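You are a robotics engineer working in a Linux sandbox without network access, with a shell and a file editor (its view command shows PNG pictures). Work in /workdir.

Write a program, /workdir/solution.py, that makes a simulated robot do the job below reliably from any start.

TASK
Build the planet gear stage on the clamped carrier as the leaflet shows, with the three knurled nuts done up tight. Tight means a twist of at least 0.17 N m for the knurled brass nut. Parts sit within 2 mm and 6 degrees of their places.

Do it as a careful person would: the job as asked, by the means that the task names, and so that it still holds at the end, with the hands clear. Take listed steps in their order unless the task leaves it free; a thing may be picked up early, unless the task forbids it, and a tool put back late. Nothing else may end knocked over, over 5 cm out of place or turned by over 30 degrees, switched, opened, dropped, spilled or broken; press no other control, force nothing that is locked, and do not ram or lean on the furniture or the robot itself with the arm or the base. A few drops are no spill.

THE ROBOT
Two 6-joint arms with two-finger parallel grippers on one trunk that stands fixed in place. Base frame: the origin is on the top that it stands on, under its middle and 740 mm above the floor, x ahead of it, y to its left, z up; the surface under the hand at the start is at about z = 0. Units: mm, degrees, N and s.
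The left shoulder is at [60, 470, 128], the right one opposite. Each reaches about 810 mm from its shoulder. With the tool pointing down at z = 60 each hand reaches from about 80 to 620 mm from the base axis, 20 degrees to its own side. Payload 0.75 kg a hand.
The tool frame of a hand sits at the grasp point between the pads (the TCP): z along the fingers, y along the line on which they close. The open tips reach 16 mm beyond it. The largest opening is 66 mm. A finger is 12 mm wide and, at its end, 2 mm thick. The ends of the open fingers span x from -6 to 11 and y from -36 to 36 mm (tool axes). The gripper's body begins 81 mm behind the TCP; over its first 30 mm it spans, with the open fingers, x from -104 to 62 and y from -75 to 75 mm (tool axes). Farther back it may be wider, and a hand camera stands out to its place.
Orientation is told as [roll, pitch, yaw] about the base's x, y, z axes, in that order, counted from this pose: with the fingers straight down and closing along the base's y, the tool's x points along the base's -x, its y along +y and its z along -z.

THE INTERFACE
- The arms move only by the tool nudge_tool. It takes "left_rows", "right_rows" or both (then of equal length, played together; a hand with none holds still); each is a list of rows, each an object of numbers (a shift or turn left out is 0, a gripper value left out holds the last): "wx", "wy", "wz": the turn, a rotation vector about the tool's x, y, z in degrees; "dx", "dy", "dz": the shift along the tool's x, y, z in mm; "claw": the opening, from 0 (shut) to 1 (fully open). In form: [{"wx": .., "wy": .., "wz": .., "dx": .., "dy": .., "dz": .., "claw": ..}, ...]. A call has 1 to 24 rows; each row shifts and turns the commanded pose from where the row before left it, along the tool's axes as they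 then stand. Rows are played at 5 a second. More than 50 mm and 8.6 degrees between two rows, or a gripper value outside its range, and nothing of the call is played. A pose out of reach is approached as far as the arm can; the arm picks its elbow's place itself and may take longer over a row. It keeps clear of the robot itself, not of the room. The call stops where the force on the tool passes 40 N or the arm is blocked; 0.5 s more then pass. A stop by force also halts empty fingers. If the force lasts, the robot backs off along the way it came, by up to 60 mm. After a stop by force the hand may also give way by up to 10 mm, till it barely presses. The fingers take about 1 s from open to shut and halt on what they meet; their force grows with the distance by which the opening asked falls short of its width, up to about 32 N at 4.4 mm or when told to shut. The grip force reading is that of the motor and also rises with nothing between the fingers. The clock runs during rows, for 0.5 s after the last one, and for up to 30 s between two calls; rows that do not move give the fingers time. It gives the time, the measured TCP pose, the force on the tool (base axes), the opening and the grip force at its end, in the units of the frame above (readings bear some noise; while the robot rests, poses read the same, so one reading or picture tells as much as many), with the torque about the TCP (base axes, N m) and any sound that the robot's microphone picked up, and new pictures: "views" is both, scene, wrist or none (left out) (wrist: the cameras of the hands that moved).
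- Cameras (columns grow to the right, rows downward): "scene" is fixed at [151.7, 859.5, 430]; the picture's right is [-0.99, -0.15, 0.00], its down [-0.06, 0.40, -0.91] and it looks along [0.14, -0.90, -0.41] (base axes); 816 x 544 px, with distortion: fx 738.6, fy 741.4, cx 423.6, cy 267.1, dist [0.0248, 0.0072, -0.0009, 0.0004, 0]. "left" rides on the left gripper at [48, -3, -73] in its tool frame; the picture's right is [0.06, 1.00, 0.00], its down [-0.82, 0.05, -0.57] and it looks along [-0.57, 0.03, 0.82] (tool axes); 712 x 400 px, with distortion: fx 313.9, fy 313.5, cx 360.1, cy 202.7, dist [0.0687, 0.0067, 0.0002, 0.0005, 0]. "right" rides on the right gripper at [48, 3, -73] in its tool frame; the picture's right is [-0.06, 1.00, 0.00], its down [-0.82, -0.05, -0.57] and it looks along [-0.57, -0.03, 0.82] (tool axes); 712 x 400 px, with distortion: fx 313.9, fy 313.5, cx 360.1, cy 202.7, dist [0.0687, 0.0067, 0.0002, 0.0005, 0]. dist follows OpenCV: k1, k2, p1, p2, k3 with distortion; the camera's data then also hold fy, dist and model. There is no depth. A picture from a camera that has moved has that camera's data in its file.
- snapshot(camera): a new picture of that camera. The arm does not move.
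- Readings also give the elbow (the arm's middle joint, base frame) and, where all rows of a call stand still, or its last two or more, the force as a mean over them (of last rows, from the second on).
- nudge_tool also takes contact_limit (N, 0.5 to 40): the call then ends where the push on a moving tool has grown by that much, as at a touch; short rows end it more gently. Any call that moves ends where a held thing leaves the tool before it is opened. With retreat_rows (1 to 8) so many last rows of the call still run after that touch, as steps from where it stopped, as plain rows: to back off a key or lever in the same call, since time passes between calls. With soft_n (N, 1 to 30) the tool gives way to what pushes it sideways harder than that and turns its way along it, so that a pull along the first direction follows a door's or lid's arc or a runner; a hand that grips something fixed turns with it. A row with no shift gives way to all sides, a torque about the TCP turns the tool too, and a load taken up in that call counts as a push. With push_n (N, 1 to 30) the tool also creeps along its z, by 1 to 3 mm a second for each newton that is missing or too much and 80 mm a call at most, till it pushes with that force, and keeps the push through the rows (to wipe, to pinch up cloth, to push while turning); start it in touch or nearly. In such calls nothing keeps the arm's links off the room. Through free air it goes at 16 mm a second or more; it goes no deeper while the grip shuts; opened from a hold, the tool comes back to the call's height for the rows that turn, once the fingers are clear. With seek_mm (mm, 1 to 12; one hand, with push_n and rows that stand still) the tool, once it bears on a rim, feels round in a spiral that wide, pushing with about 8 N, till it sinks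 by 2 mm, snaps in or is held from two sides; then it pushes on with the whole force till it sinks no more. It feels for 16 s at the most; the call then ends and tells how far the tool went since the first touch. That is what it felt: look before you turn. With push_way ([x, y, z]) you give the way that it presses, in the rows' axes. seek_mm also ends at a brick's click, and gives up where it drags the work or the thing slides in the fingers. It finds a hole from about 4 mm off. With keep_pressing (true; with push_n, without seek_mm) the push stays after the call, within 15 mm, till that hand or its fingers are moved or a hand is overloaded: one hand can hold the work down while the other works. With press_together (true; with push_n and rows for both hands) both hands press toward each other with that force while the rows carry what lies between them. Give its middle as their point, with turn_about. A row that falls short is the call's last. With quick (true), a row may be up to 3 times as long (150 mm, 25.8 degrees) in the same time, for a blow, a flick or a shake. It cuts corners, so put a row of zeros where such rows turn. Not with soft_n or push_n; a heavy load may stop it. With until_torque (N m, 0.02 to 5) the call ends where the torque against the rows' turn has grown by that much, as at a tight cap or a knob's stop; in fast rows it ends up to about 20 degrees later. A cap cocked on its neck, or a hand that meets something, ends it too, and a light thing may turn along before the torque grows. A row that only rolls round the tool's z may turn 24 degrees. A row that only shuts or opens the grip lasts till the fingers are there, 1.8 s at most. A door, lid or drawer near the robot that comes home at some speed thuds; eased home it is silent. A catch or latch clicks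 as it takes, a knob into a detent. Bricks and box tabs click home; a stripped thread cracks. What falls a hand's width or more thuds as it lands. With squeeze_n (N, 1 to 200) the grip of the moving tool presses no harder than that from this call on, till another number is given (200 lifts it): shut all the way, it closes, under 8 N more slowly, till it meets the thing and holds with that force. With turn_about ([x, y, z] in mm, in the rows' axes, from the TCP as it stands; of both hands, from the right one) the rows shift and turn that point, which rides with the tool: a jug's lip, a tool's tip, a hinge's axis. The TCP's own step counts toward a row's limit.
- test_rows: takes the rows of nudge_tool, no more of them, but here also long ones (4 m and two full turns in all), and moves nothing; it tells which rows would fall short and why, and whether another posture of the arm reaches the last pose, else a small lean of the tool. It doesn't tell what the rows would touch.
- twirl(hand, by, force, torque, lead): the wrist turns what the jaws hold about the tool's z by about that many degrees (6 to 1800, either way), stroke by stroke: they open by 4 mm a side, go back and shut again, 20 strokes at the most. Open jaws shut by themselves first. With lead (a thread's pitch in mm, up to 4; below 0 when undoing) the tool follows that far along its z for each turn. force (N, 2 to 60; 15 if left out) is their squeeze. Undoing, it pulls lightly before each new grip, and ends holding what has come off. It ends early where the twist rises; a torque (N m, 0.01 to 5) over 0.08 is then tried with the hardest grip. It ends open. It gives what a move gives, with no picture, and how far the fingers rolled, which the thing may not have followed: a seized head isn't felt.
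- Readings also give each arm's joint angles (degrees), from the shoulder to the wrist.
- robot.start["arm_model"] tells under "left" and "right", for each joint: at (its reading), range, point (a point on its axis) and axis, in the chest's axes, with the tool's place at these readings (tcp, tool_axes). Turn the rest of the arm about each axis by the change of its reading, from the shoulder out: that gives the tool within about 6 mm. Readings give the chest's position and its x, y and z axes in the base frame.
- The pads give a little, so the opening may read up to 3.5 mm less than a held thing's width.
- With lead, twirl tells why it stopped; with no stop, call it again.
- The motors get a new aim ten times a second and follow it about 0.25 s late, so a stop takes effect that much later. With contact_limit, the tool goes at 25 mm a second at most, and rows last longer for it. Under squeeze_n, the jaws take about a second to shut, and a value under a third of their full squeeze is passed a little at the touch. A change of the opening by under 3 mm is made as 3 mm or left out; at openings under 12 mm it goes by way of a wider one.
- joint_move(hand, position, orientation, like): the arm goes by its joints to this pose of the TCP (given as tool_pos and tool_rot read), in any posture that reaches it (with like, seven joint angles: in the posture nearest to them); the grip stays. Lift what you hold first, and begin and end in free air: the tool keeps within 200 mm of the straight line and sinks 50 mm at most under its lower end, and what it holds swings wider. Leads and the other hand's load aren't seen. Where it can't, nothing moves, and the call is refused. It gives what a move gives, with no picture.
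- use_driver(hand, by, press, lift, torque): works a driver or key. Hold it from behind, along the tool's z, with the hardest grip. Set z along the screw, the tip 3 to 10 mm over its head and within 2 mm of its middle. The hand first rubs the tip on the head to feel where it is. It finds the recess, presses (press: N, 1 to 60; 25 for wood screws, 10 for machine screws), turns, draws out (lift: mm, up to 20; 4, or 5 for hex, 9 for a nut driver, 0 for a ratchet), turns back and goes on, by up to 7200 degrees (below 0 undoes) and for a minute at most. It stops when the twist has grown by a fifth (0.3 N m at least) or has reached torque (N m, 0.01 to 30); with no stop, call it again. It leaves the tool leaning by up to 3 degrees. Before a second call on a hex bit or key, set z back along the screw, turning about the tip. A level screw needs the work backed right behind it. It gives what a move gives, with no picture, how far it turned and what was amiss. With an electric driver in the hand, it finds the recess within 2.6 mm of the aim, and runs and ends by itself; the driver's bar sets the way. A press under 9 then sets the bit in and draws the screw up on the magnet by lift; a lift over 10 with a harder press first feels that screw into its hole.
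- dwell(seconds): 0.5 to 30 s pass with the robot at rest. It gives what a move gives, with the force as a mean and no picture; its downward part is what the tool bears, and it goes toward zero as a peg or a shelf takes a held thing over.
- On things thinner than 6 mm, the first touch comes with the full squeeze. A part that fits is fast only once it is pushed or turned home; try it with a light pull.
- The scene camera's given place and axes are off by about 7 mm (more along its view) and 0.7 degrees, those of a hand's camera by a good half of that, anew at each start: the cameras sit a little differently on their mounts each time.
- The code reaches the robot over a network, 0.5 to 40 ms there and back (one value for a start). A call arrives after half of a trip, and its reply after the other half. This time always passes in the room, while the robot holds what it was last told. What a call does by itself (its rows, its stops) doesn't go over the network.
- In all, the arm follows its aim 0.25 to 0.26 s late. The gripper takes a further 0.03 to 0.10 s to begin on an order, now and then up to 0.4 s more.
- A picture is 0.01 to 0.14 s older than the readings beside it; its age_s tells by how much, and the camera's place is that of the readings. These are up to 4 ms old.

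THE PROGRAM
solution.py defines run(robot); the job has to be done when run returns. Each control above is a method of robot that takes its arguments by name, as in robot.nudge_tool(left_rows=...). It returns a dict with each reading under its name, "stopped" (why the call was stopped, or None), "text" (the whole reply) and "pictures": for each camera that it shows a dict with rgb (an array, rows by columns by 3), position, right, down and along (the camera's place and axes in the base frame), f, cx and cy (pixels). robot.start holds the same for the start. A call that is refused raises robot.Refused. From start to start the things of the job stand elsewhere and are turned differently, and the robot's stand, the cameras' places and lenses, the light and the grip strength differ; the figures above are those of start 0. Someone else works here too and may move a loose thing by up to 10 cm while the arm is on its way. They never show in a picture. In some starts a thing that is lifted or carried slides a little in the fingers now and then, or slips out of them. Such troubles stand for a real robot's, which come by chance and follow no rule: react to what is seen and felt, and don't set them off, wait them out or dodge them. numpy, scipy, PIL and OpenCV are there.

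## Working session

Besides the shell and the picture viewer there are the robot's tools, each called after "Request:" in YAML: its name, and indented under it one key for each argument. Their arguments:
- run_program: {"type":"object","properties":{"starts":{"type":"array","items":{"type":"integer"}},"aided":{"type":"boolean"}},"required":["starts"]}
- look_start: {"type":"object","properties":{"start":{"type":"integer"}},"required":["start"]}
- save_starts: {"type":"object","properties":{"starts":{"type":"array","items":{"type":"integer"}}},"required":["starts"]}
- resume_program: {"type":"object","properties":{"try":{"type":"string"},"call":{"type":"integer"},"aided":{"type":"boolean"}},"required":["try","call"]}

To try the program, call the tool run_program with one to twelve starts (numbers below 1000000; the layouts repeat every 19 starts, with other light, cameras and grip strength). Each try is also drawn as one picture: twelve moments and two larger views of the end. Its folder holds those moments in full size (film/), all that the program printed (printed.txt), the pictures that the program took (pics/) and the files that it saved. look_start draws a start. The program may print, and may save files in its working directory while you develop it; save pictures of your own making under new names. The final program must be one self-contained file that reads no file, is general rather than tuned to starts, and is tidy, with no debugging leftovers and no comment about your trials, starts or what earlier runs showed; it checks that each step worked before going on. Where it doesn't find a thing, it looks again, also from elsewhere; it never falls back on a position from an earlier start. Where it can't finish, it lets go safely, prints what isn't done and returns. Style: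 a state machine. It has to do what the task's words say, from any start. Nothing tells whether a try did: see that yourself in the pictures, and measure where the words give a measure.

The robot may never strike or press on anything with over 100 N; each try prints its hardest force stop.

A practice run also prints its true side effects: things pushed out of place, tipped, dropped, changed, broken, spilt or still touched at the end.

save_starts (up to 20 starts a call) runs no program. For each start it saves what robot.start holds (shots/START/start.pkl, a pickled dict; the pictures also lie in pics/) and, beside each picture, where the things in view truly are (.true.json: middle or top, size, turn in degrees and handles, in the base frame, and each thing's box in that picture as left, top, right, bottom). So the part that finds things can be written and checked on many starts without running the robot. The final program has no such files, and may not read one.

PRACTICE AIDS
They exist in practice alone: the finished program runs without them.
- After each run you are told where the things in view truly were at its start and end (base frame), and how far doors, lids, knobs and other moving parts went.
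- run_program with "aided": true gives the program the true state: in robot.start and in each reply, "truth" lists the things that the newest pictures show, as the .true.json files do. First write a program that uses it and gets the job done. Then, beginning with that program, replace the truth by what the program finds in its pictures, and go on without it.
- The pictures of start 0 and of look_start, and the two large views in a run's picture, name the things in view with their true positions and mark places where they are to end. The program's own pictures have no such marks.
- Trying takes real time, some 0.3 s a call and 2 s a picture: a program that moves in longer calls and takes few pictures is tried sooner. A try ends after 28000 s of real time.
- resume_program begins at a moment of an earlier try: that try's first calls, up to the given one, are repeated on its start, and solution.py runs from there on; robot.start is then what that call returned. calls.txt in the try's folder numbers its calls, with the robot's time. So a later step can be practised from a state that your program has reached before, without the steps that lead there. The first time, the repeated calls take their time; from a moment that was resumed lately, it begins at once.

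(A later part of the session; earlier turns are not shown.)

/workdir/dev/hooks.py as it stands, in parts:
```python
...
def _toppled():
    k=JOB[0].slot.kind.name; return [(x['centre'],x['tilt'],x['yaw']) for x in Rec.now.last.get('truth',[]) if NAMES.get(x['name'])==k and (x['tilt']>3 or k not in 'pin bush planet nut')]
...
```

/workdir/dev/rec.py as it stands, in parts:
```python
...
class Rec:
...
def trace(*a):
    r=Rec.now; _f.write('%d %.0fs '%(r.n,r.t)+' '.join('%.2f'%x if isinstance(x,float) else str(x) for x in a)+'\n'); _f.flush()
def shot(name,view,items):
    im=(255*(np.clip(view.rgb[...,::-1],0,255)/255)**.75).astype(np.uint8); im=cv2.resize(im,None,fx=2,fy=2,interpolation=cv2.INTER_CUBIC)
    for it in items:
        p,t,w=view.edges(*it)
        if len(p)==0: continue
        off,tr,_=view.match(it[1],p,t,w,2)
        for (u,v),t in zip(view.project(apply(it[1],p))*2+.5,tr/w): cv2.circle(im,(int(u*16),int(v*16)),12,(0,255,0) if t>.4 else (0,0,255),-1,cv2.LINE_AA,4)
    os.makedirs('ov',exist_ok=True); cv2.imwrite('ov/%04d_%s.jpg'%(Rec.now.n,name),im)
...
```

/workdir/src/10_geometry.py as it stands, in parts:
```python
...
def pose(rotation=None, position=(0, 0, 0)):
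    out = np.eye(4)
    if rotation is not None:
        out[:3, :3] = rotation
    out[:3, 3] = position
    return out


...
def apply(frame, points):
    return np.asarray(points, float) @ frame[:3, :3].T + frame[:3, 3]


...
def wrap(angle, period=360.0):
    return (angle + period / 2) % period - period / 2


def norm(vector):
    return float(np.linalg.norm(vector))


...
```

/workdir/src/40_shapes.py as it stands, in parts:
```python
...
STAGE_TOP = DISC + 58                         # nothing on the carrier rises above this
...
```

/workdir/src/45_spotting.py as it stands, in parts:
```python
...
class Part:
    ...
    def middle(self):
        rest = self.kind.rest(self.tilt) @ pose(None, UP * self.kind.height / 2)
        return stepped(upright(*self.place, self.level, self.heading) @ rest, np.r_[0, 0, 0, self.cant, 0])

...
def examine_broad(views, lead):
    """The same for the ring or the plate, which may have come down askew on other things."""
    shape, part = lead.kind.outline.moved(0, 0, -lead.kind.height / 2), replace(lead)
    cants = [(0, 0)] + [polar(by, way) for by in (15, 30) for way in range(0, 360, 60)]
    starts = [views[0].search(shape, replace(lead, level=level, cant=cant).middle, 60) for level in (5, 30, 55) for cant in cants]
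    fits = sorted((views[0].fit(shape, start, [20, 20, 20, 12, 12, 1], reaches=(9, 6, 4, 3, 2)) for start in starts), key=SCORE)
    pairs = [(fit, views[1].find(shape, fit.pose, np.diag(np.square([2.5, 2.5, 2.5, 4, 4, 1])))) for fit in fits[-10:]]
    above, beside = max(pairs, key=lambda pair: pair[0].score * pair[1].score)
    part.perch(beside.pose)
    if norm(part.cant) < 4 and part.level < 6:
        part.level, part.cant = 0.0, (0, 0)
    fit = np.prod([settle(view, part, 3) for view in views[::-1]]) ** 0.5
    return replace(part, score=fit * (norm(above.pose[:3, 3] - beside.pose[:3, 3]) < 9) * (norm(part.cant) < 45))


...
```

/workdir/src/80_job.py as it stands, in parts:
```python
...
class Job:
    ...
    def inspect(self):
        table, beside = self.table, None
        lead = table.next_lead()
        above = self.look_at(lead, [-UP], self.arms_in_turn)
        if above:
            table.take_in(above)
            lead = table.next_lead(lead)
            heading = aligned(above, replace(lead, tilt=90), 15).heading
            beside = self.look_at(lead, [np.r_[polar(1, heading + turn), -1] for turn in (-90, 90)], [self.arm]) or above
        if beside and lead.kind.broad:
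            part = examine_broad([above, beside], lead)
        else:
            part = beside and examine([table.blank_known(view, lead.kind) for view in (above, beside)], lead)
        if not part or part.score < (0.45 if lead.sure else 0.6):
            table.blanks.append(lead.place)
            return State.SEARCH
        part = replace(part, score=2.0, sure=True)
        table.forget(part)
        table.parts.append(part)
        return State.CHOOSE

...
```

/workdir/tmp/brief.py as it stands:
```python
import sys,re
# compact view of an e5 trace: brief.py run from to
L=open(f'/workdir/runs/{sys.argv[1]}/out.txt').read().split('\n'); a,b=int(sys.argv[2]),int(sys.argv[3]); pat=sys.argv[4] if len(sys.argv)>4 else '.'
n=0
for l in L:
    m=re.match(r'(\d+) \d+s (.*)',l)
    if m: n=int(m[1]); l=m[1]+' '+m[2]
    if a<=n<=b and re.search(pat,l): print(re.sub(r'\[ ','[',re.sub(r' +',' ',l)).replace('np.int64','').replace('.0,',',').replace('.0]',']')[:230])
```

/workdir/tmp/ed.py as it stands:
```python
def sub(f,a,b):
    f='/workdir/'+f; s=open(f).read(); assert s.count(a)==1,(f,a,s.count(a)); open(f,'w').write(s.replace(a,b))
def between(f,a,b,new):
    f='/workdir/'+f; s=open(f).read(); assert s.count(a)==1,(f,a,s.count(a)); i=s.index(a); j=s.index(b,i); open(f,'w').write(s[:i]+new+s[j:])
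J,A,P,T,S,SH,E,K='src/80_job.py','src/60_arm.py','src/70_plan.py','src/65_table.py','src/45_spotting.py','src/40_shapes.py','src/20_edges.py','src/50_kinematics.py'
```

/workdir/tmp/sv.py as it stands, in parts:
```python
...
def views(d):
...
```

```bash
cd /workdir; cat src/80_job.py | tail -n +361
```

```text
    def set_down(self):
        arm, rest = self.arm, self.move.rest

        def target():
            return self.standing(rest) @ inverse(self.held)

        self.travel(shifted(target(), 25 * UP), look=True)
        self.see_held(arm.view())
        for attempt in range(4):
            arm.dip(shifted(target(), -UP * (1 + attempt)), rise=10 * (attempt > 0))
            if arm.tool[2, 3] < target()[2, 3] + 1.5:
                break
        place = (arm.tool @ self.held @ pose(None, UP * rest.kind.height / 2))[:2, 3]
        self.let_go(arm.opening + 18)
        arm.rise(40, pace=15)
        if not self.move.part.tilt:
            self.table.parts.append(replace(rest, place=place, score=1.0))
            return self.setback(State.CHOOSE, 'it could not be set down so that a hand can fit it')
        self.table.lose(rest.kind)
        self.table.add_lead(Part(rest.kind, 0, place, score=1.0, sure=True))
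        self.survey.suspect(0.3, place)
        return self.setback(State.INSPECT, 'it could not be stood up')

    def carry(self):
        if self.swung > self.SWUNG:
            return self.start_over('it turned in the fingers')
        self.travel(self.aim(CLEAR), look=True)
        self.see_work()
        self.arm.go(self.arm.within_reach(self.aim(self.slot.clear)), pace=15, look=True)
        self.see_work()
        return State.INSERT

    @property
    def swung(self):
        """By how many degrees the part has tipped in the fingers since they took it."""
        return tilt_of(self.move.hold @ self.held)

    @property
    def entered(self):
        deep = self.height < self.slot.entry - (2.0 if self.slot.kind is NUT else 2.5)
        return deep and self.offset < 3.5 and tilt_of(self.arm.tool @ self.held) < 5

    def truly_entered(self):
        """A part that is pushed on a rim may give way in the fingers, so that the hand sinks without it."""
        return self.see_held(self.arm.view()) and self.entered

    def insert(self):
        """Dips the part at its hole; where it lands on the rim, small rounds shake it in, or it is lifted for another dip."""
        arm, kind, entry, lined_up = self.arm, self.slot.kind, self.slot.entry, False
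        for attempt in range(8):
            for _ in range(3 * (attempt % 2 == 0)):
                if self.swung > self.SWUNG:
                    return self.start_over('it turned in the fingers')
                arm.probe(self.aim(entry + 7), look=True)
                self.see_work()
                lined_up = self.height > entry + 1 and self.offset < 2 and tilt_of(arm.tool @ self.held) < 2
                if lined_up:
                    break
            arm.dip(self.aim(entry - 5), rise=15 * (attempt % 2 or not lined_up), look=True)
            arm.learn_lag(self.aim(self.height))
            lag = arm.lag
            for turn in range(3 * (kind not in (PIN, BEARING))):
                if self.entered or self.offset > (2.6 if kind is RING else 1.6):
                    break
                self.wiggle(self.height - 6 - turn, 1.5 + turn / 2, turn > 0)
                arm.learn_lag(self.aim(self.height), 1)
            if self.truly_entered():
                return State.START_NUT if kind is NUT else State.LOWER
            arm.lag = lag
        return self.start_over('it did not go in')

    def wiggle(self, height, circle, twists):
        """Pushes the held part down in a small round; a gear or the plate may also be turned to and fro."""
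        twist = {PLANET: 8, RING: 5, SUN: 14, PLATE: 3}.get(self.slot.kind, 0) * twists
        self.arm.dip(self.aim(height), circle=circle, twist=twist, about=self.slot_pose(height)[:3, 3])

    def start_over(self, trouble):
        """Takes the held part back to the table, to be taken in another way."""
        self.planner.shunned.append((self.arm, self.arm.tool))
        self.arm.rise(max(self.too_low(self.arm.tool), 10), pace=12)
        return self.setback(State.SET_DOWN if self.plan_rest() else State.END, trouble)

    def plan_rest(self):
        """Finds a place on the table for the held part."""
        for hold in (inverse(self.held), self.move.hold):
            way = Move(0.0, self.arm, replace(self.move.part, place=self.arm.tool[:2, 3]), hold)
            self.move = replace(self.move, rest=self.planner.shift([way], {arm: 0.0 for arm in self.arms}).rest)
            if self.move.rest:
                self.held = inverse(hold)
                break
        return self.move.rest is not None

    def lower(self):
        arm, slot, stuck = self.arm, self.slot, 0
        while self.height > slot.loose + 1.2 and stuck < 5:
            before = self.height
            self.wiggle(max(before - 7 - stuck, slot.loose - 1 - 2 * stuck), (1.2 + 0.4 * stuck) * (stuck > 0), stuck > 1)
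            arm.learn_lag(self.aim(self.height), 0.5)
            stuck = stuck + 1 if before - self.height < 1 else 0
        arm.dip(self.aim(self.height), look=True)
        if not self.truly_entered() or self.height > slot.loose + 5 and slot.kind is not BEARING:
            arm.rise(max(self.too_low(arm.tool), 10), pace=8)
            return self.setback(State.CARRY, 'it jammed on its way down')
        self.let_go(slot.kind.width + 6)
        return State.CHECK

    def start_nut(self):
        arm = self.arm
        arm.dip(self.aim(self.height - 3))
        turn = min(60, roll_allowed(lean_of(arm.tool)), arm.chain.room_to_roll(arm.angles, 1))
        arm.roll(turn, 12)
        if self.height > self.slot.entry - 2 or self.offset > 3.5:
            return self.setback(State.CARRY, 'it did not take the thread')
        self.seen, self.turned, self.stalls = self.slot_pose(self.height), turn, []
        self.let_go(NUT.width + 10)
        return State.REACH_NUT

    def reach_nut(self):
        move = self.planner.strokes(self.slot, self.arm)
        if not np.isfinite(move.cost):
            self.trouble = 'no hand can turn it'
            return State.END
        self.move = replace(move, part=self.move.part)
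        self.use(move.arm)
        self.travel(shifted(self.stroke_start(), 22 * UP), opening=NUT.width + 10, look=True)
        return State.TURN_NUT

    def stroke_start(self):
        return self.slot_pose(self.seen_height) @ self.move.hold

    def turn_nut(self):
        arm, view = self.arm, self.arm.view()
        self.see_carrier(view)
        fit = self.see_placed(view, self.seen_height, 1.5)
        if fit.score < 0.3:
            return self.setback(State.CHECK, 'it was not seen on its stud')
        self.seen = fit.pose
        if not self.home_in(self.stroke_start, 1.8, 1.5, 2.0):
            return self.setback(State.REACH_NUT, 'the hand did not get round it')
        start = arm.chain.room_to_roll(arm.angles, 1)
        arm.grip(0, squeeze_n=200)
        if arm.opening > NUT.width - 4:
            self.judge(self.stroke())
        kept_hold = arm.opening > NUT.width - 4
        arm.grip(NUT.width + 10)
        if self.tight:
            return State.CHECK
        if not kept_hold:
            return self.setback(State.REACH_NUT, 'the fingers came off it')
        if self.turned > 2 * RUN_DOWN or len(self.stalls) > 2 * self.STALLS:
            self.turned, self.stalls = 1.4 * RUN_DOWN, self.stalls[:self.STALLS]
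            self.planner.shunned.append((arm, arm.tool))
            return self.setback(State.REACH_NUT, 'it did not come tight')
        arm.roll(arm.chain.room_to_roll(arm.angles, 1) - start, look=True)
        return State.TURN_NUT

    def stroke(self):
        """Turns the nut in the fingers, near its seat in steps; gives the twist after each of these.

        Fingers that slip on the knurl roll off it, so the stroke ends soon after the nut resists.
        """
        arm, twists = self.arm, [0.0]
        free = max((self.seen_height - self.slot.seat - 0.3) * 360 / PITCH, RUN_DOWN - 100 - self.turned)
        free = 0 if self.stalls else np.clip(free, 0, self.move.span)
        if free:
            arm.roll(free)
        place, left = arm.tool[:2, 3], self.move.span - free
        self.turned += free - 3
        while left > 4 and norm(arm.tool[:2, 3] - place) < 2:
            step = min(4.5 if self.stalls or max(twists[-3:]) > 0.13 else 12, left)
            arm.roll(step, step / 2.5, still=2)
            twists.append(arm.twist)
            left, self.turned = left - step, self.turned + step
            if max(twists) > self.SNUG:
                left = min(left, 30)
            else:
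                place = arm.tool[:2, 3]
        return np.array(twists[-8:])

    def judge(self, twists):
        """Takes note of a stroke in which the fingers rode over the knurl: the nut then holds all that they can give."""
        if twists.max() < 0.13 or self.turned < RUN_DOWN:
            self.stalls = []
        elif twists.max() > self.SNUG and (np.maximum.accumulate(twists) - twists).max() > 0.05:
            self.stalls.append(twists.max())

    @property
    def tight(self):
        return len(self.stalls) >= self.STALLS and max(self.stalls) > self.TIGHT

    def check(self):
        """Looks at the part in its slot, if need be from several sides."""
        arm, slot = self.arm, self.slot
        arm.rise(max(CLEAR - apply(arm.tool, [3, 0, TIP])[2], 10), pace=15, look=True)
        for side in (-1, 1, None):
            view = arm.view()
            self.see_carrier(view)
            seated, raised = (self.see_placed(view, slot.seat + by, 3) for by in (0, 7))
            fit = raised if raised.score > seated.score + 0.1 else seated
            miss = step_between(self.slot_pose(slot.seat), fit.pose)
            if fit.score > 0.4 and norm(miss[:2]) < 3:
                break
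            if side is None:
                return self.setback(State.LOST, 'it was not seen in its place')
            self.look_from(side)
        self.seen = fit.pose
        if slot.kind is NUT and not self.tight:
            return State.REACH_NUT
        presses = 3 if miss[2] > (1.2 if slot.kind is BEARING else 3) else int(slot.kind is BEARING)
        if slot.kind is not NUT and self.presses < presses:
            return State.PRESS
        if miss[2] > 4.5:
            self.trouble = 'it stands too high'
            return State.END
        self.table.fit(slot, self.move.turn)
        self.todo, self.planner.shunned = self.todo[1:], []
        self.setbacks, self.presses, self.turned, self.stalls, self.trouble = 0, 0, 0.0, [], None
        return State.CENTRE if slot.kind is BEARING else State.CHOOSE

    def centre(self):
        """Looks from above where the ring lies in the play that its teeth leave it."""
        self.pushes += 1
        view = self.pushes < 6 and self.look_at(Part(RING, 0, self.carrier[:2, 3], level=DISC), [-UP], self.arms_in_turn)
        if not view or not self.see_carrier(view):
            return State.CHOOSE
        home = self.carrier @ upright(0, 0, DISC)
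        fit = view.find(RING.shape, home, np.diag(np.square([2, 2, 0.5, 0.2, 0.2, 1])))
        astray = (fit.pose - home)[:2, 3]
        if fit.score < 0.35 or norm(astray) < 1.1:
            return State.CHOOSE
        self.move = self.planner.push(astray, self.arm)
        return State.PUSH if np.isfinite(self.move.cost) else State.CHOOSE

    def push(self):
        """Opens the hand beside the ring, so that the back of a finger pushes it to the middle."""
        arm, hold = self.move.arm, self.move.hold
        self.use(arm)
        self.travel(shifted(self.carrier @ hold, 25 * UP), opening=14, look=True)
        self.see_carrier(arm.view())
        if self.home_in(lambda: self.carrier @ hold, 1.5, 2, 2) and self.see_carrier(arm.view()):
            arm.grip(opening_to_ring(inverse(self.carrier) @ arm.tool))
            arm.grip(14)
        arm.rise(50, pace=15)
        return State.CENTRE

    def look_from(self, side):
        """Looks at the slot from the left or the right of where the hand is."""
        place = self.slot_pose(0)[:3, 3]
        tools = np.array([spun(self.arm.tool, side * turn, place) for turn in range(70, -1, -10)])
        self.travel(tools[np.argmax(self.arm.margins(tools).min(-1) > 1.5)], opening=FULL_OPENING, look=True)

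    def press(self):
        """Pushes the part home with the fingertips."""
        arm, kind = self.arm, self.slot.kind
        top = self.slot_pose(self.seen_height + kind.hold) @ self.move.hold
        self.presses += 1
        arm.go(arm.within_reach(shifted(top, 22 * UP)), pace=15, opening=kind.straddle)
        self.home_in(lambda: shifted(top, 7 * UP), 1.5, 3, 4)
        for depth in (3, 8 + 5 * self.presses):
            arm.dip(shifted(top, -depth * UP))
        arm.dip(shifted(top, 2 * UP), opening=kind.width + 6)
        return State.CHECK

    def lost(self):
        """A part that left the fingers over its slot may have fallen into it."""
        arm, kind = self.arm, self.slot.kind
        place = (self.slot_pose(0) if self.held is None else arm.tool @ self.held)[:2, 3]
        if self.held is not None:
            arm.grip(0)
            if arm.opening > Arm.EMPTY:
                arm.laden = True
                return State.SET_DOWN if self.move.rest else State.CARRY
            over_slot = not self.move.rest and self.offset < 10
            self.let_go(kind.width + 6)
            if over_slot:
                return State.CHECK
        self.table.lose(kind)
        if kind.broad:
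            self.table.add_lead(Part(kind, 0, place, score=1.0))
        self.survey.suspect(0.3, place)
        return State.SEARCH

    def back_off(self):
        arm = self.arm
        self.planner.shunned.append((arm, self.grasp_pose if self.resume is State.APPROACH else arm.tool))
        if self.held is None and arm.opening < self.slot.kind.width + 4:
            arm.grip(self.slot.kind.width + 6)
        if self.too_low(arm.tool) > -15:
            arm.rise(self.too_low(arm.tool) + 20, pace=12)
        arm.anchor()
        if self.held is not None:
            return State.CARRY if self.setbacks % 2 and not self.move.rest or not self.plan_rest() else State.SET_DOWN
        if self.resume in (State.LOWER, State.START_NUT, State.REACH_NUT, State.TURN_NUT, State.CHECK, State.PRESS):
            return State.CHECK
        if self.resume is State.GRASP:
            return self.missing(self.trouble)
        if self.resume in (State.CENTRE, State.PUSH):
            return State.CENTRE
        return self.resume if self.resume in (State.LOCATE, State.CALIBRATE, State.SEARCH) else State.CHOOSE

    def end(self):
        """Lets go of what is held, takes the hands clear, and says how far the job got."""
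        for action in (self.put_away, lambda: self.use(None)):
            try:
                action()
            except (Blocked, Slipped):
                self.held = None
        if self.todo:
            names = ', '.join(slot.kind.name for slot in self.todo)
            print(f'Not done: {names}. Stopped at the {self.slot.kind.name}, as {self.trouble}.')
        else:
            print('The stage is built and the three nuts are tight.')

    def put_away(self):
        trouble = self.trouble
        if self.held is not None and self.plan_rest():
            self.set_down()
        self.trouble = trouble


def run(robot):
    Job(robot).run()
```

```bash
cd /workdir; grep "^ring" tmp/eb.txt | sort -k3,3 -r | head -30; cat src/10_geometry.py | tail -12; cat dev/hooks.py | head -220
```

```text
ring T 0.72 cant 16 l11 4145 352 [ 2. -0. -2.] t14 d58 3s
ring T 0.72 cant 14 l11 4145 230 [ 2. -2. -2.] t14 d28 3s
ring T 0.70 cant 13 l11 4145 347 [ 2. -1. -2.] t14 d25 3s
ring T 0.69 cant 13 l11 4145 416 [ 2. -2. -2.] t14 d27 4s
ring T 0.68 cant 14 l10 4145 357 [ 3. -2. -3.] t14 d52 3s
ring T 0.67 cant 14 l11 4145 428 [ 3. -1. -2.] t14 d51 2s
ring T 0.67 cant 14 l11 4145 335 [ 2.  0. -2.] t14 d55 3s
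ring T 0.67 cant 13 l11 4145 216 [ 2. -1. -2.] t14 d41 3s
ring T 0.66 cant 16 l11 4145 330 [ 2. -1. -2.] t14 d48 4s
ring T 0.65 cant 14 l12 4145 207 [ 2. -0. -1.] t14 d56 3s
ring T 0.65 cant 14 l11 4145 202 [ 3. -1. -2.] t14 d40 2s
ring T 0.64 cant 16 l10 4145 198 [ 3. -1. -3.] t14 d47 3s
ring T 0.62 cant 15 l11 4145 422 [ 2. -1. -2.] t14 d55 2s
ring F 0.53 cant 16 l5 4145 224 [ 190. -107.] 2s
ring F 0.50 cant 2 l20 4145 343 [282. -70.] 3s
ring F 0.42 cant 4 l16 4145 412 [283. -71.] 3s
ring F 0.29 cant 23 l-6 4145 410 [ 189. -100.] 2s
ring F 0.28 cant 40 l20 4145 226 [276. -66.] 3s
ring F 0.28 cant 34 l37 4145 242 [623. 386.] 3s
ring F 0.28 cant 16 l4 4145 406 [482.  65.] 2s
ring F 0.28 cant 12 l33 4145 297 [278. -40.] 3s
ring F 0.27 cant 37 l42 4145 275 [467.  47.] 2s
ring F 0.27 cant 32 l18 4145 326 [472.  47.] 3s
ring F 0.26 cant 29 l44 4145 300 [467.  52.] 3s
ring F 0.25 cant 31 l36 4145 341 [276. -91.] 3s
ring F 0.25 cant 10 l29 4145 471 [  85. -482.] 4s
ring F 0.23 cant 7 l45 4145 450 [579. 382.] 4s
ring F 0.23 cant 18 l23 4145 305 [627. 370.] 4s
ring F 0.22 cant 9 l48 4145 370 [577. 381.] 3s
ring F 0.22 cant 7 l61 4145 378 [575. 395.] 2s
def norm(vector):
    return float(np.linalg.norm(vector))


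def dot(a, b):
    return (a * b).sum(-1)


def unit(vectors):
    return vectors / (np.linalg.norm(vectors, axis=-1, keepdims=True) + 1e-12)


import functools,traceback
def wrap_method(cls,name,after):
    f=getattr(cls,name)
    @functools.wraps(f)
    def g(s,*a,**k):
        o=f(s,*a,**k); after(s,o,*a,**k); return o
    setattr(cls,name,g)
def tru(job,near):
    t=truth(job.slot.kind.name,near,25) if job.todo else None
    return '' if t is None else 'TRUE %s %s t%s y%s'%(np.array(t[0][:2]),t[1],t[2],t[3])
JOB=[None]
def _sight(a,fit,view,shape,frame,on_carrier,scatter,least,cover=()):
    trace('  see','car' if on_carrier else 'part','%.2f n%d'%(fit.score,fit.count),step_between(frame,fit.pose)[[0,1,2,5]],'' if on_carrier else tru(JOB[0],fit.pose[:3,3]))
    if not on_carrier or fit.score<.4: shot('car' if on_carrier else 'part',view,[(shape,fit.pose,cover)])
wrap_method(Arm,'sight',_sight)
def _dip(a,o,target,rise=0,circle=0,twist=0,**k):
    j=JOB[0]; x=''
    if j.held is not None and not j.move.rest: x='h %.1f off %.1f tilt %.1f'%(j.height-j.slot.entry,j.offset,tilt_of(a.tool@j.held))
    trace('  dip','r'*bool(rise)+'c'*bool(circle)+'t'*bool(twist),step_between(target,a.tool)[:3],x,'F',a.force)
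wrap_method(Arm,'dip',_dip)
wrap_method(Arm,'grip',lambda a,o,opening,**k: trace('  grip %.0f -> %.1f'%(opening,a.opening)))
wrap_method(Arm,'roll',lambda a,o,angle,*r,**k: trace('  roll %.0f'%angle,'twist %.2f'%a.twist,'open %.1f'%a.opening,'z %.1f'%a.tool[2,3],'F',a.force) if abs(angle)>12 else None)
wrap_method(Job,'judge',lambda j,o,tw: trace('  judge',(tw*100).round().astype(int),len(j.stalls),'moved',(j.arm.tool[:3,3]-j.stroke_start()[:3,3])) if len(tw)>1 else None)
def _nudge(a,whole,rows,*r,**k):
    if not whole: o=Rec.now.log[-1][2]; trace('  STOP',str(o['stopped'])[:110],[x[:150] for x in o if 'reach' in x])
    if rows==[{}]*3: trace('    twist %.2f'%a.twist,'open %.1f'%a.opening)
wrap_method(Arm,'nudge',_nudge)
_find=View.find; FITS=[]
def _f2(s,*a,**k): o=_find(s,*a,**k); FITS.append((a[0],o)); del FITS[:-9]; return o
View.find=_f2
_held=Job.see_held
def _h2(j,view):
    before=j.held; FITS.clear(); ok=_held(j,view); trace('  held %.2f/%.2f n%d'%(FITS[0][1].score,max(f[1].score for f in FITS[1:]),FITS[-1][1].count),step_between(before,j.held),'h %.1f sw %.0f'%(j.height-j.slot.entry,j.swung)); shot('held',view,[(j.move.part.shape,j.arm.tool@j.held@pose(None,UP*j.slot.kind.height/2))]); return ok
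Job.see_held=_h2
def _placed(j,fit,view,height,leeway):
    trace('  placed %.2f n%d'%(fit.score,fit.count),step_between(j.slot_pose(j.slot.seat),fit.pose),tru(j,fit.pose[:3,3])); shot('placed',view,[(j.slot.kind.shape,fit.pose,[(j.table.built,j.carrier)])])
wrap_method(Job,'see_placed',_placed)
def _take(t,found,view):
    if t.stray:
        trace('  leads',[(round(float(p.score),2),p.place.round().tolist(),float(p.level)) for p in t.leads])
    a=JOB[0].arm; os.makedirs('vw',exist_ok=True); pickle.dump(dict(camera=view.camera,tool=a.tool,opening=a.opening,truth=Rec.now.last.get('truth'),png=cv2.imencode('.png',view.rgb.astype(np.uint8))[1],pic={k:x for k,x in a.picture.items() if k!='rgb'},carrier=t.calibration.carrier),open('vw/%04d.pkl'%Rec.now.n,'wb')) if t.stray else None
wrap_method(Table,'take_in',_take)
wrap_method(Job,'setback',lambda j,o,state,trouble: trace('SETBACK',j.setbacks,trouble,'at',j.arm.tool[:3,3]))
def _fetch(p,m,slot,parts,active):
    if m.arm: trace('PLAN',slot.kind.name,m.arm.hand,'cost %.1f'%m.cost,'at',m.part.place,'tilt',m.part.tilt,'score %.2f'%m.part.score,'lean %.0f'%lean_of(m.part.frame@m.hold),'span %.0f'%m.part.span(m.hold),'-> %s tilt %.0f lean %.0f'%(m.rest.place,m.rest.tilt,lean_of(m.rest.frame@m.hold)) if m.rest else '')
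    else: trace('NOPLAN',slot.kind.name,[(q.place,q.tilt,q.score) for q in parts])
wrap_method(Planner,'fetch',_fetch)
wrap_method(Planner,'strokes',lambda p,m,*a: trace('STROKES',m.arm and m.arm.hand,m.cost,m.span,m.arm and lean_of(m.hold)))
_step=Job.step
def _s2(j):
    if j.state in (State.CHOOSE,State.INSPECT,State.CARRY,State.REACH_NUT,State.LOST,State.SET_DOWN,State.CHECK): dump(j,'ck_%d.pkl'%Rec.now.n); Rec.now.save()
    trace('STATE',j.state.name,16-len(j.todo)); _step(j)
Job.step=_s2
def run(robot):
    r=Rec(robot)
    try:
        if 'arm_model' not in robot.start or robot.start['t']>0:
            name,n=open('/workdir/dev/resume.txt').read().split(); job=undump(f'/workdir/runs/{name}/ck_{n}.pkl'); r.n=int(n)
            for a in job.arms: a.read(robot.start)
        else: job=Job(r)
        JOB[0]=job; globals().get('prepare',lambda job:None)(job); job.run(); trace('END',len(job.todo),job.trouble)
    except Exception:
        trace(traceback.format_exc()); print('CRASH')
    finally:
        r.save(); print(round(time.time()-r.t0),round(r.t))
def _toppled():
    k=JOB[0].slot.kind.name; return [(x['centre'],x['tilt'],x['yaw']) for x in Rec.now.last.get('truth',[]) if NAMES.get(x['name'])==k and (x['tilt']>3 or k not in 'pin bush planet nut')]
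wrap_method(Table,'take_in',lambda t,found,view: trace('  truly',_toppled()) if t.stray else None)
def _keep(view):
    a=JOB[0].arm; os.makedirs('vw',exist_ok=True); pickle.dump(dict(camera=view.camera,tool=a.tool,opening=a.opening,truth=Rec.now.last.get('truth'),png=cv2.imencode('.png',view.rgb.astype(np.uint8))[1],pic={k:x for k,x in a.picture.items() if k!='rgb'},carrier=JOB[0].carrier,held=JOB[0].held,part=(lambda p:p and (p.kind.name,p.tilt,p.place,p.heading,p.level))(getattr(JOB[0].move,'part',None))),open('vw/%04d.pkl'%Rec.now.n,'wb'))
wrap_method(Job,'look_at',lambda j,view,*a:view and _keep(view))
_ex=examine
def examine(views,part):
    p=_ex(views,part); shot('exa',views[0],[(p.shape,p.middle)]); os.rename('ov/%04d_exa.jpg'%Rec.now.n,'ov/%04d_top.jpg'%Rec.now.n); shot('side',views[1],[(p.shape,p.middle)]); trace('  EXAMINED',p.kind.name,p.tilt,'heading %.0f'%wrap(p.heading),p.middle[:3,3],'level %.1f score %.2f'%(p.level,p.score),'truly',_toppled()); return p
def _sp(j,o,view):
    p=j.move.part
    if p.tilt: _keep(view); trace('  lying',o,'%.2f'%p.score,p.middle[:3,3],'%.0f'%wrap(p.heading),_toppled()); shot('lying',view,[(p.shape,p.middle)])
wrap_method(Job,'see_part',_sp)
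wrap_method(Job,'see_held',lambda j,o,view:(_keep(view),trace('    held tilt %.0f'%tilt_of(j.arm.tool@j.held),apply(j.arm.tool@j.held,UP*j.slot.kind.height/2),'truly',[x for x in _toppled() if x[0][2]>30])) if j.move.part.tilt else None)
wrap_method(Job,'set_down',lambda j,o:trace('  SET',j.move.rest.tilt,j.move.rest.place))

def _ring(j,o):
    T=Rec.now.last.get('truth') or []; r=[t['centre'][:2] for t in T if t['name']=='toothed ring gear']; p=[t['centre'][:2] for t in T if t['name'] in('planet pin','sun gear shaft','carrier top plate','sun shaft bearing') and t['centre'][2]>28]
    f=FITS[-1][1]; trace('  RING',f.pose[:2,3]-j.carrier[:2,3],'%.2f n%d'%(f.score,f.count),np.subtract(r[0],np.mean(p,0)) if r and p else '',o.name); shot('ring',j.arm.view(),[(RING.shape,f.pose,[])])
_otr=opening_to_ring
def opening_to_ring(tool):
    o=_otr(tool); trace('  PUSHING to',o,'radius %.1f z %.1f lean %.0f'%(norm(tool[:2,3]),tool[2,3],lean_of(tool)),'from',unit((JOB[0].carrier[:3,:3]@tool[:3,3])[:2])); return o
wrap_method(Job,'centre',_ring)
```

```bash
cd /workdir; cat src/65_table.py | head -170; cat src/40_shapes.py | sed -n 1,12p;  sed -n 48,175p src/40_shapes.py
```

```text
# ---------------------------------------------------------------- the table

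class Table:
    """What is known of the table: its loose parts, and how high other things rise on it."""

    CELL, CORNER, SIZE = 8.0, np.array([-200.0, -720.0]), (125, 181)
    LEVELS = (240, 190, 150, 115, 85, 60, 40, 25, 12, 0)
    RANGE = 600         # from the carrier, within which a stray part is looked for
    DOUBT = 0.25        # what a view takes from a part's score; a view that shows the part adds its own

    def __init__(self, calibration):
        self.calibration = calibration
        self.parts = []
        self.built = CARRIER        # with what has been fitted to it
        self.fitted = []
        self.stray = None           # the kind of which a part has fallen, or has been moved
        self.leads, self.blanks = [], []        # where it may be, and where it has been looked for in vain
        self.cells = self.CORNER + self.CELL * np.moveaxis(np.indices(self.SIZE), 0, -1)
        self.heights = np.full(self.SIZE, 300.0)

    def take_in(self, view):
        """Adds what a view shows; gives the parts in it."""
        carrier = self.calibration.carrier
        base = [(x * BASE[0], y * BASE[1], z) for x in (-1, 1) for y in (-1, 1) for z in (0, 12)]
        known = grown(filled([view.project(apply(carrier, base + hoop(40, STAGE_TOP)))], view.free.shape), 6)
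        view.marked = view.marked & ~known | view.warm
        found = [part for part in spot_parts(view) if not self.on_carrier(part.place)]
        for lead in self.traces(view) if self.stray else ():
            self.add_lead(lead)
        self.carve(view, known | filled([piece for part in found for piece in part.pieces(view)], known.shape))
        for part in self.parts:
            if not (part.tilt or part.level) and part.shown(view) > 0.95 and norm(part.frame[:3, 3] - view.eye) < 520:
                part.score -= self.DOUBT
        for part in found:
            same = next(filter(part.resembles, self.parts), None)
            if same:
                same.place, same.score = (same.place + part.place) / 2, same.score + part.score
                same.face(part.frame)
                part.sure = same.sure
            elif part.kind is self.stray and len(part.kind.tilts) > 1:
                self.add_lead(replace(part, sure=True))
            else:
                self.parts.append(replace(part, score=part.score - self.DOUBT))
        self.parts = [part for part in self.parts if part.score > 0]
        return found

    def fit(self, slot, turn):
        """Takes note of a part that sits in its slot; the ring has too much play to serve as a landmark."""
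        shape = slot.kind.shape.moved(*slot.place, slot.seat, turn)
        self.built = self.built + (Shape(tubes=shape.tubes) if slot.kind is RING else shape)
        place = slot.frame(self.calibration.carrier, 0)[:2, 3]
        self.fitted.append(Part(slot.kind, 0, place, level=slot.seat, sure=True))

    def on_carrier(self, place):
        return (abs(apply(inverse(self.calibration.carrier), [*place, 0])[:2]) < BASE - 4).all()

    def lose(self, kind):
        """Begins the hunt for a stray part of a kind; with None, ends it."""
        self.stray, self.leads, self.blanks = kind, [], []
        for part in [part for kind in KINDS for part in self.credible(kind)] if kind else ():
            part.sure = part.sure or part.score > 0.5

    def add_lead(self, lead):
        same = next((other for other in self.leads if norm(other.place - lead.place) < 30), None)
        if same:
            same.score, same.sure = same.score + lead.score, same.sure or lead.sure
        elif all(norm(place - lead.place) > 25 for place in self.blanks):
            self.leads.append(lead)

    def next_lead(self, last=None):
        """Takes the weightiest lead off the list; after a closer look at one, the weightiest near it, if there is any."""
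        leads = [lead for lead in self.leads if not last or norm(lead.place - last.place) < 50]
        lead = max(leads, key=SCORE, default=last)
        self.leads = [other for other in self.leads if other is not lead]
        return replace(lead, sure=lead.sure or bool(last and last.sure))

    def blank_known(self, view, kind, but=None):
        """Takes from the view's free pixels those of known things that have the colour of a kind of part."""
        parts = [part for part in self.parts + self.fitted if part.sure and (kind.grey or not part.kind.grey)]
        pieces = [piece for part in parts if not (but and but.resembles(part)) for piece in part.pieces(view)]
        for x, y, _, radius, z0, z1 in CARRIER.tubes if kind.grey else ():
            pieces.append(view.project(apply(self.calibration.carrier, np.add(hoop(radius, z0) + hoop(radius, z1), (x, y, 0)))))
        return view.without(grown(filled(pieces, view.free.shape), 4))

    def traces(self, view):
        """Where the view shows the stray part's colour in a place that was seen bare before; scored by their size."""
        kind, view = self.stray, self.blank_known(view, self.stray)
        mask = (view.metals[int(kind.grey)] > 0.7) & (view.tint[..., 2] > -1.3) & view.free
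        pixels = np.argwhere(mask)[:, ::-1]
        for level in self.LEVELS if len(pixels) else ():
            if level < view.eye[2] - 40:
                mask[tuple(pixels[self.under(self.heights, view.on_level(pixels, level + 3)) > level + 12].T[::-1])] = False
        for pixel, area in patches(view, cv2.morphologyEx(mask.astype(np.uint8), cv2.MORPH_OPEN, np.ones((2, 2))) > 0):
            ray = np.array([view.on_level(pixel, level + 8)[0] for level in range(60, -1, -4)])
            point = ray[np.argmax(self.support(ray) > ray[:, 2] - 10)]
            distance = norm(point - view.eye)
            size = area * (distance / view.focal[0]) ** 2 / kind.area
            if distance < 520 and 0.15 < size < 3 and norm(point[:2] - self.calibration.carrier[:2, 3]) < self.RANGE:
                yield Part(kind, 0, point[:2], score=min(size, 1 / size), level=self.support(point))

    def support(self, points):
        """The height of the carrier's broad surfaces, or of the table, under these points."""
        local = apply(inverse(self.calibration.carrier), points)
        levels = BASE_TOP * (abs(local[..., :2]) < BASE).all(-1)
        for x, y, inner, outer, _, top in self.built.tubes[self.built.tubes[:, 3] > 11]:
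            apart = np.hypot(local[..., 0] - x, local[..., 1] - y)
            levels = np.maximum(levels, top * (apart < outer) * (apart >= inner))
        return levels

    def carve(self, view, known):
        """Lowers the heights wherever the view shows the bare table, or known things, through them."""
        doubtful = view.marked | (view.cast[..., 0] > 0.08) & (view.cast[..., 2] < 0) | (view.cast[..., 2] < -0.55)
        blocked = grown(doubtful & ~grown(known, 8) | ~view.free, 4)
        for level in self.LEVELS:
            pixels = view.project(np.insert(self.cells, 2, level + 3, axis=-1).reshape(-1, 3))
            clear = view.shows(pixels)
            clear[clear] = ~blocked[tuple(np.round(pixels[clear]).astype(int).T[::-1])]
            self.heights[clear.reshape(self.SIZE) & (self.heights > level)] = level

    def forget(self, part):
        self.parts = [other for other in self.parts if not overlap(other, part)]

    def credible(self, kind):
        """The parts of a kind that the views bear out, the surest first."""
        parts = [part for part in self.parts if part.kind is kind and part.score > 0.12
                 and not any(overlap(part, other) and other.score > part.score for other in self.parts)]
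        return sorted(parts, key=lambda part: -part.score)

    def relief(self, without=None):
        """How high things rise over each cell, with the carrier and the loose parts."""
        heights = self.heights.copy()
        local = (self.cells - self.calibration.carrier[:2, 3]) @ self.calibration.carrier[:2, :2]
        stamps = [((abs(local) < BASE + 4).all(-1), BASE_TOP)]
        stamps += [(np.linalg.norm(local - (x, y), axis=-1) < radius + 5, top) for x, y, _, radius, _, top in self.built.tubes]
        for part in self.parts:
            if not (without and overlap(part, without)):
                points = apply(part.frame, part.kind.hoops).reshape(-1, 3)
                reach = np.linalg.norm(points[:, :2] - part.place, axis=1).max() + 5
                stamps.append((np.linalg.norm(self.cells - part.place, axis=-1) < reach, points[:, 2].max()))
        for cells, height in stamps:
            heights[cells] = np.maximum(heights[cells], height)
        return heights

    def gap(self, points, without):
        """How near each point comes to the carrier, to a part that is sure to stand there, or to another thing's core."""
        local = apply(inverse(self.calibration.carrier), points + self.calibration.table * UP)
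        base = (np.concatenate([abs(local[..., :2]), local[..., 2:]], -1) - (*BASE, BASE_TOP)).max(-1)
        parts = Shape(tubes=[(*part.place, part.kind.bore, *cylinder) for part in self.parts
                             for cylinder in part.kind.profile if part.sure and not overlap(part, without)])
        core = self.under(cv2.erode(self.heights, np.ones((3, 3))), points) > np.maximum(points[..., 2], 0)
        return np.min([base, self.built.gap(local), parts.gap(points), np.where(core, 1.0, np.inf)], 0)

    def under(self, relief, points):
        index = np.clip(np.round((points[..., :2] - self.CORNER) / self.CELL).astype(int), 0, np.array(self.SIZE) - 1)
        return relief[index[..., 0], index[..., 1]]

    def widened(self, relief, by):
        size = 2 * round(by / self.CELL) + 1
        return cv2.dilate(relief, cv2.getStructuringElement(cv2.MORPH_ELLIPSE, (size, size)))

    def crowding(self, relief, points):
        """How badly each set of points runs into things or comes near them."""
        cost = 0.0
        for heights, weight in ((relief, 3.0), (self.widened(relief, 16), 0.7)):
            depth = np.clip((self.under(heights, points) - points[..., 2]) / 8, 0, 1)
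            cost = cost + weight * (depth.max(-1) + 8 * depth.mean(-1))
        return cost


def outlook(arm, azimuth, radius, roll):
# ---------------------------------------------------------------- the carrier and the parts

DISC = 24.0                                   # height of the carrier's disc over the table
PIN_ANGLES, PIN_CIRCLE = (0, 120, 240), 27.0
STUD_ANGLES, STUD_CIRCLE = (60, 180, 300), 28.95
PITCH = 1.0                                   # of the studs' thread
RUN_DOWN = 6 * 360                            # degrees that a nut turns from the thread's start to its seat
ALL, NEAR, FAR = Shape.ALL, Shape.NEAR, Shape.FAR


def carrier_shape():
    """The carrier, about the point of the table under its middle; x points at a pin's hole."""


@dataclass(frozen=True, eq=False)
class Kind:
    name: str
    colour: tuple
    profile: tuple      # radius, lower and upper end of each cylinder of its body
    bore: float
    shape: Shape        # its edges as seen from above
    width: float        # between the fingers that hold it
    hold: float         # how far below its top the fingertips go
    straddle: float     # the opening at which the fingertips can press on its top
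    tilts: tuple = (0,)     # how it can rest on the table
    period: float = 0       # the turn after which it fits again; 0 if any turn will do
    chamfer: float = 0      # at both its ends

    @property
    def height(self):
        return self.profile[-1][2]

    @property
    def radius(self):
        return max(radius for radius, _, _ in self.profile)

    @property
    def area(self):
        """About how much of the table it covers when it has fallen."""
        side = sum(2 * radius * (z1 - z0) for radius, z0, z1 in self.profile)
        return side if self.height > self.radius else np.pi * (self.radius ** 2 - self.bore ** 2)

    @property
    def grey(self):
        return self.colour in (STEEL, DARK_STEEL)

    @property
    def broad(self):
        return self.radius > 30

    @property
    def reversible(self):
        return len(self.profile) == 1

    @cached_property
    def outline(self):
        """Its plain edges: good from any side or, for a broad part, at any turn."""
        if self.broad:
            return Shape([rim for rim in self.shape.rims if not any(rim[:2])], self.shape.sides, (), self.shape.tubes)
        body = [(radius, max(z0, self.chamfer), min(z1, self.height - self.chamfer)) for radius, z0, z1 in self.profile]
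        rims = [(radius, z, ALL, 0.7) for radius, *ends in body for z in ends]
        if self.bore or self.chamfer:
            rims += [(self.bore or body[0][0] - self.chamfer, z, ALL, 1) for z in (0, self.height)]
        return turned(rims, [(radius, z0 + 0.5, z1 - 0.5, 1) for radius, z0, z1 in body if z1 - z0 > 4],
                      [(self.bore and self.bore + 0.3, radius - 0.2, z0 + 0.2, z1 - 0.2) for radius, z0, z1 in body])

    @cached_property
    def hoops(self):
        """Points round both ends of each cylinder."""
        return np.array([hoop(radius, z0) + hoop(radius, z1) for radius, z0, z1 in self.profile])

    def rest(self, tilt):
        """Its pose when it rests with its middle over the origin and its top end tilted towards x."""
        frame = pose(rot([0, tilt, 0])) @ pose(None, [0, 0, -self.height / 2])
        return shifted(frame, -UP * apply(frame, self.hoops)[..., 2].min())


PIN = Kind('pin', STEEL, ((5, 0, 39),), 0,
           turned([(3.8, 39, ALL, 1), (4.96, 37.7, NEAR, 1), (4.92, 0.5, NEAR, 0.7)], [(4.92, 2, 37, 0.7)],
                  [(0, 3.5, 0, 38.5), (0, 4.7, 2, 37)]), 10, 14, 0, (0, 90), chamfer=1.25)
BUSH = Kind('bush', BRONZE, ((10.9, 0, 2), (7.45, 2, 19)), 5.2,
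            turned([(10.8, 1.6, ALL, 1), (7.42, 1.8, NEAR, 0.5), (6.85, 19, ALL, 0.7), (5.17, 18.9, ALL, 1)],
                   [(7.42, 3, 18, 1)], [(5.5, 7.1, 1, 18.3), (5.5, 10.3, 0, 1.2)]), 15, 10, 12, (0, 101, 180))
PLANET = Kind('planet', STEEL, ((16.2, 0, 16),), 8,
              turned([(12.58, 16, ALL, 1), (8.37, 16, NEAR, 1), (7.6, 15, FAR, 1), (7.85, 0, FAR, 0.4)], [],
                     [(8.6, 12, 0, 15.7), (8.6, 15, 1, 13)]), 33, 10, 19, (0, 90))
RING = Kind('ring', DARK_STEEL, ((52.4, 0, 18),), 40.5,
            turned([(52.35, 18, ALL, 1), (52.3, 0, NEAR, 1), (44.3, 18, FAR, 0.3)], [(52.35, 1, 17, 1)],
                   [(45, 51.5, 0, 17.2), (41, 46, 1, 15)]), 12.5, 9, 0)
SUN = Kind('sun', STEEL, ((5, 0, 10), (13, 10, 26.5), (7, 26.5, 38.5), (5, 38.5, 54)), 0,
           turned([(3.75, 54, ALL, 1), (4.96, 52.5, NEAR, 1), (7.0, 38.6, ALL, 1), (9.47, 26.8, ALL, 1),
                   (6.92, 26.8, NEAR, 1)], [(4.96, 40, 52, 0.7), (6.92, 28, 37, 0.7)],
                  [(0, 3.5, 0, 53.5), (0, 4.7, 0, 52), (0, 6.7, 10, 38), (0, 9.2, 10, 26.3), (0, 12, 11, 24)]),
           10, 12, 0, (0, 90, 107), chamfer=1.25)
PLATE = Kind('plate', STEEL, ((37.8, 0, 8), (16.3, 8, 17)), 7.1,
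             turned([(37.65, 8, ALL, 1), (37.8, 0, NEAR, 0.4), (16.4, 17, ALL, 0.7), (13.4, 16, ALL, 0.7),
                     (16.15, 8, NEAR, 0.7), (7.13, 9, ALL, 1)], [(16.15, 9, 16, 0.7)],
                    [(14, 15.7, 7, 16.5), (7.6, 37.2, 0, 7.6)])
             + Shape([(*polar(PIN_CIRCLE, angle), 5.4, 8, ALL, 1.5) for angle in PIN_ANGLES]
                     + [(*polar(STUD_CIRCLE, angle), 3.6, 8, ALL, 1.5) for angle in STUD_ANGLES]), 32.5, 7, 27, period=120)
BEARING = Kind('bearing', STEEL, ((13, 0, 8),), 5.2,
               turned([(12.93, 8, ALL, 1), (10.63, 8, ALL, 1), (7.58, 8, ALL, 1), (5.22, 8, ALL, 1)],
                      [(12.95, 0.5, 7, 0.4)], [(5.5, 12.6, 0, 7.7)]), 26, 5, 17, (0, 90))
NUT = Kind('nut', BRASS, ((6.4, 0, 10.8), (11.8, 10.8, 22)), 3.8,
           turned([(11.65, 22, ALL, 1), (3.39, 22, ALL, 1.5), (12.0, 10.8, NEAR, 0.7), (6.9, 0, NEAR, 0.7)],
                  [(12.0, 11.5, 21, 0.7), (6.9, 0.5, 10, 0.7)], [(3.6, 11.4, 11, 21.7), (3.6, 6.6, 0, 11)]),
           24, 9, 12, (0, 90, 65, 180))
KINDS = (PIN, BUSH, PLANET, RING, SUN, PLATE, BEARING, NUT)


@dataclass(frozen=True, eq=False)
class Slot:
    """A part's place on the carrier; heights are those of the part's foot over the table."""

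    kind: Kind
    place: tuple
    seat: float
    entry: float        # where it first meets a close fit
    loose: float        # where the fingers let go of it

    @property
    def clear(self):
        """Where it hangs over all that is on the carrier."""
        return max(self.entry + 16, DISC + 48)

    def frame(self, carrier, height, turn=0.0):
        return carrier @ upright(*self.place, height, turn)


def leaflet():
    """The slots in the order of the leaflet's steps."""
    pins = [tuple(polar(PIN_CIRCLE, angle)) for angle in PIN_ANGLES]
    studs = [tuple(polar(STUD_CIRCLE, angle)) for angle in STUD_ANGLES]
    steps = [(PIN, pins, -12, 0, -10), (BUSH, pins, 0, 27.5, 3), (PLANET, pins, 2, 19, 5), (RING, [(0, 0)], 0, 18, 9),
             (SUN, [(0, 0)], -10, 7, -8), (PLATE, [(0, 0)], 20, 39, 22), (BEARING, [(0, 0)], 29.5, 44, 34.5),
             (NUT, studs, 28, 39, 35)]
    return [Slot(kind, place, *(DISC + height for height in heights))
            for kind, places, *heights in steps for place in places]
```

```bash
cd /workdir; cat > tmp/e1.py <<'EOF'
from ed import *
sub(S,"""    return replace(part, score=fit * (norm(above.pose[:3, 3] - beside.pose[:3, 3]) < 9) * (norm(part.cant) < 45))
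""","""    lowest = apply(part.frame, part.kind.hoops)[..., 2].min()
    plausible = norm(above.pose[:3, 3] - beside.pose[:3, 3]) < 9 and norm(part.cant) < 45 and -6 < lowest < STAGE_TOP
    return replace(part, score=fit * plausible)
""")
sub(J,"""(0.45 if lead.sure else 0.6):""","""(0.53 if lead.kind.broad else 0.45 if lead.sure else 0.6):""")
sub('dev/hooks.py',"""def _sp(j,o,view):
    p=j.move.part
    if p.tilt:""","""_exb=examine_broad
def examine_broad(views,part):
    p=_exb(views,part); shot('exa',views[0],[(p.shape,p.middle)]); os.rename('ov/%04d_exa.jpg'%Rec.now.n,'ov/%04d_top.jpg'%Rec.now.n); shot('side',views[1],[(p.shape,p.middle)]); trace('  EXAMINED',p.kind.name,'cant',np.array(p.cant),'heading %.0f'%wrap(p.heading),p.middle[:3,3],'level %.1f score %.2f'%(p.level,p.score),'truly',_toppled()); return p
def _sp(j,o,view):
    p=j.move.part
    if p.tilt or p.perched:""")
EOF
cd tmp && python e1.py && cd .. && ./mk.sh dev/rec.py dev/hooks.py dev/tonut.py; ls runs/024_start145/ck_1[6-9]* runs/024_start145/ck_20*; python tmp/brief.py 024_start145 175 200; cat dev/tonut.py; cat tmp/ck.py | head -40
```

```text
runs/024_start145/ck_163.pkl
runs/024_start145/ck_164.pkl
runs/024_start145/ck_171.pkl
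runs/024_start145/ck_175.pkl
runs/024_start145/ck_181.pkl
runs/024_start145/ck_185.pkl
runs/024_start145/ck_190.pkl
runs/024_start145/ck_191.pkl
runs/024_start145/ck_195.pkl
runs/024_start145/ck_198.pkl
runs/024_start145/ck_202.pkl
runs/024_start145/ck_207.pkl
175 leads [(0.72, [48, -268], 0.0)]
175 truly [([38, -265, 9], 0, -72.0)]
175 STATE CHOOSE 9
175 PLAN ring right cost 4.8 at [39.8 -266.5] tilt 0 score 0.36 lean 16 span 12 
175 STATE APPROACH 9
176 see part 0.73 n213 [0.5 -1.3 0.1 -0. ] TRUE [38. -265.] [0, 18] t0 y-72.0
177 see part 0.66 n292 [-0.3 0.7 -0.5 0. ] TRUE [38. -265.] [0, 18] t0 y-72.0
177 STATE GRASP 9
178 dip r [0.4 1.7 1.4] F [0.9 0.1 5. ]
178 see part 0.59 n244 [0.6 0.1 -0.4 0. ] TRUE [38. -265.] [0, 18] t0 y-72.0
179 dip r [0.1 0.1 0.6] F [0.9 0.2 3.6]
180 grip 0 -> 12.6
181 SETBACK 2 it slipped from the fingers at [65. -227.2 112.2]
181 STATE LOST 9
182 grip 0 -> 0.0
183 grip 18 -> 17.8
183 STATE SEARCH 9
185 leads [(0.76, [48, -263], 0.0)]
185 truly [([41, -260, 9], 0, -72.0)]
185 STATE CHOOSE 9
185 PLAN ring right cost 4.6 at [42.9 -261.5] tilt 0 score 0.36 lean 16 span 12 
185 STATE APPROACH 9
186 see part 0.73 n211 [-0.2 -0.7 0. -0. ] TRUE [41. -260.] [0, 18] t0 y-72.0
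187 see part 0.64 n293 [-0.2 0.5 -0.3 -0. ] TRUE [41. -260.] [0, 18] t0 y-72.0
187 STATE GRASP 9
188 dip r [-0.1 1.4 0.5] F [0.3 0.8 4. ]
188 see part 0.61 n245 [0.3 0.1 -0.5 0. ] TRUE [41. -260.] [0, 18] t0 y-72.0
189 grip 0 -> 12.6
190 held 0.64/0.65 n162 [3.1 -0.3 1.3 0.3 0.2 2.6] h 57.5 sw 2
190 STATE CARRY 9
191 SETBACK 3 it slipped from the fingers at [220.7 -76.1 122.2]
191 STATE LOST 9
192 grip 0 -> 0.0
193 grip 18 -> 17.8
193 STATE SEARCH 9
195 leads [(0.18, [416, 61], 0.0), (0.18, [220, -140], 0.0)]
195 truly [([187, -107, 22], 14, -14.0)]
195 STATE INSPECT 9
196 leads [(0.18, [416, 61], 0.0), (0.2, [208, -76], 0.0), (0.18, [182, -54], 0.0)]
196 truly [([187, -107, 22], 14, -14.0)]
198 EXAMINED ring 0 heading 0 [189.2 -109.7 9. ] level 0.0 score 0.49 truly [([187, -107, 22], 14, -14.0)]
198 STATE SEARCH 9
198 STATE INSPECT 9
200 leads [(0.18, [416, 61], 0.0), (0.18, [182, -54], 0.0), (0.24, [208, -72], 0.0), (0.16, [144, -102], 0.0)]
200 truly [([187, -107, 22], 14, -14.0)]
_ch=Job.choose
Job.choose=lambda j:State.END if j.slot.kind is NUT else _ch(j)
from vw import *
import os
_src=open('/workdir/dev/rec.py').read(); exec(_src[_src.index('class _P(pickle'):].replace("return globals()[p[1]] if p[0]=='c' else Rec.now if p[0]=='r'","return globals()[p[1]] if p[0]=='c' else None if p[0]=='r'"),globals())
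def ck(run,n):
    ns=sorted(int(f.split('_')[-1][:-4]) for f in glob.glob(f'/workdir/runs/{run}/ck_*.pkl')); m=max(x for x in ns if x<=n)
    return undump(f'/workdir/runs/{run}/ck_{m}.pkl')
def drops(run):
    import re
    L=open(f'/workdir/runs/{run}/out.txt').read().split('\n'); out=[]
    for l in L:
        m=re.match(r'(\d+) \d+s (DROPPED (\w+)|GAVE UP|RECOV|STATE GRASP)',l)
        if m:
            if out and out[-1][2] is None: out[-1][2]=int(m[1])
            if m[3]: out.append([m[3],int(m[1]),None])
    return out
```

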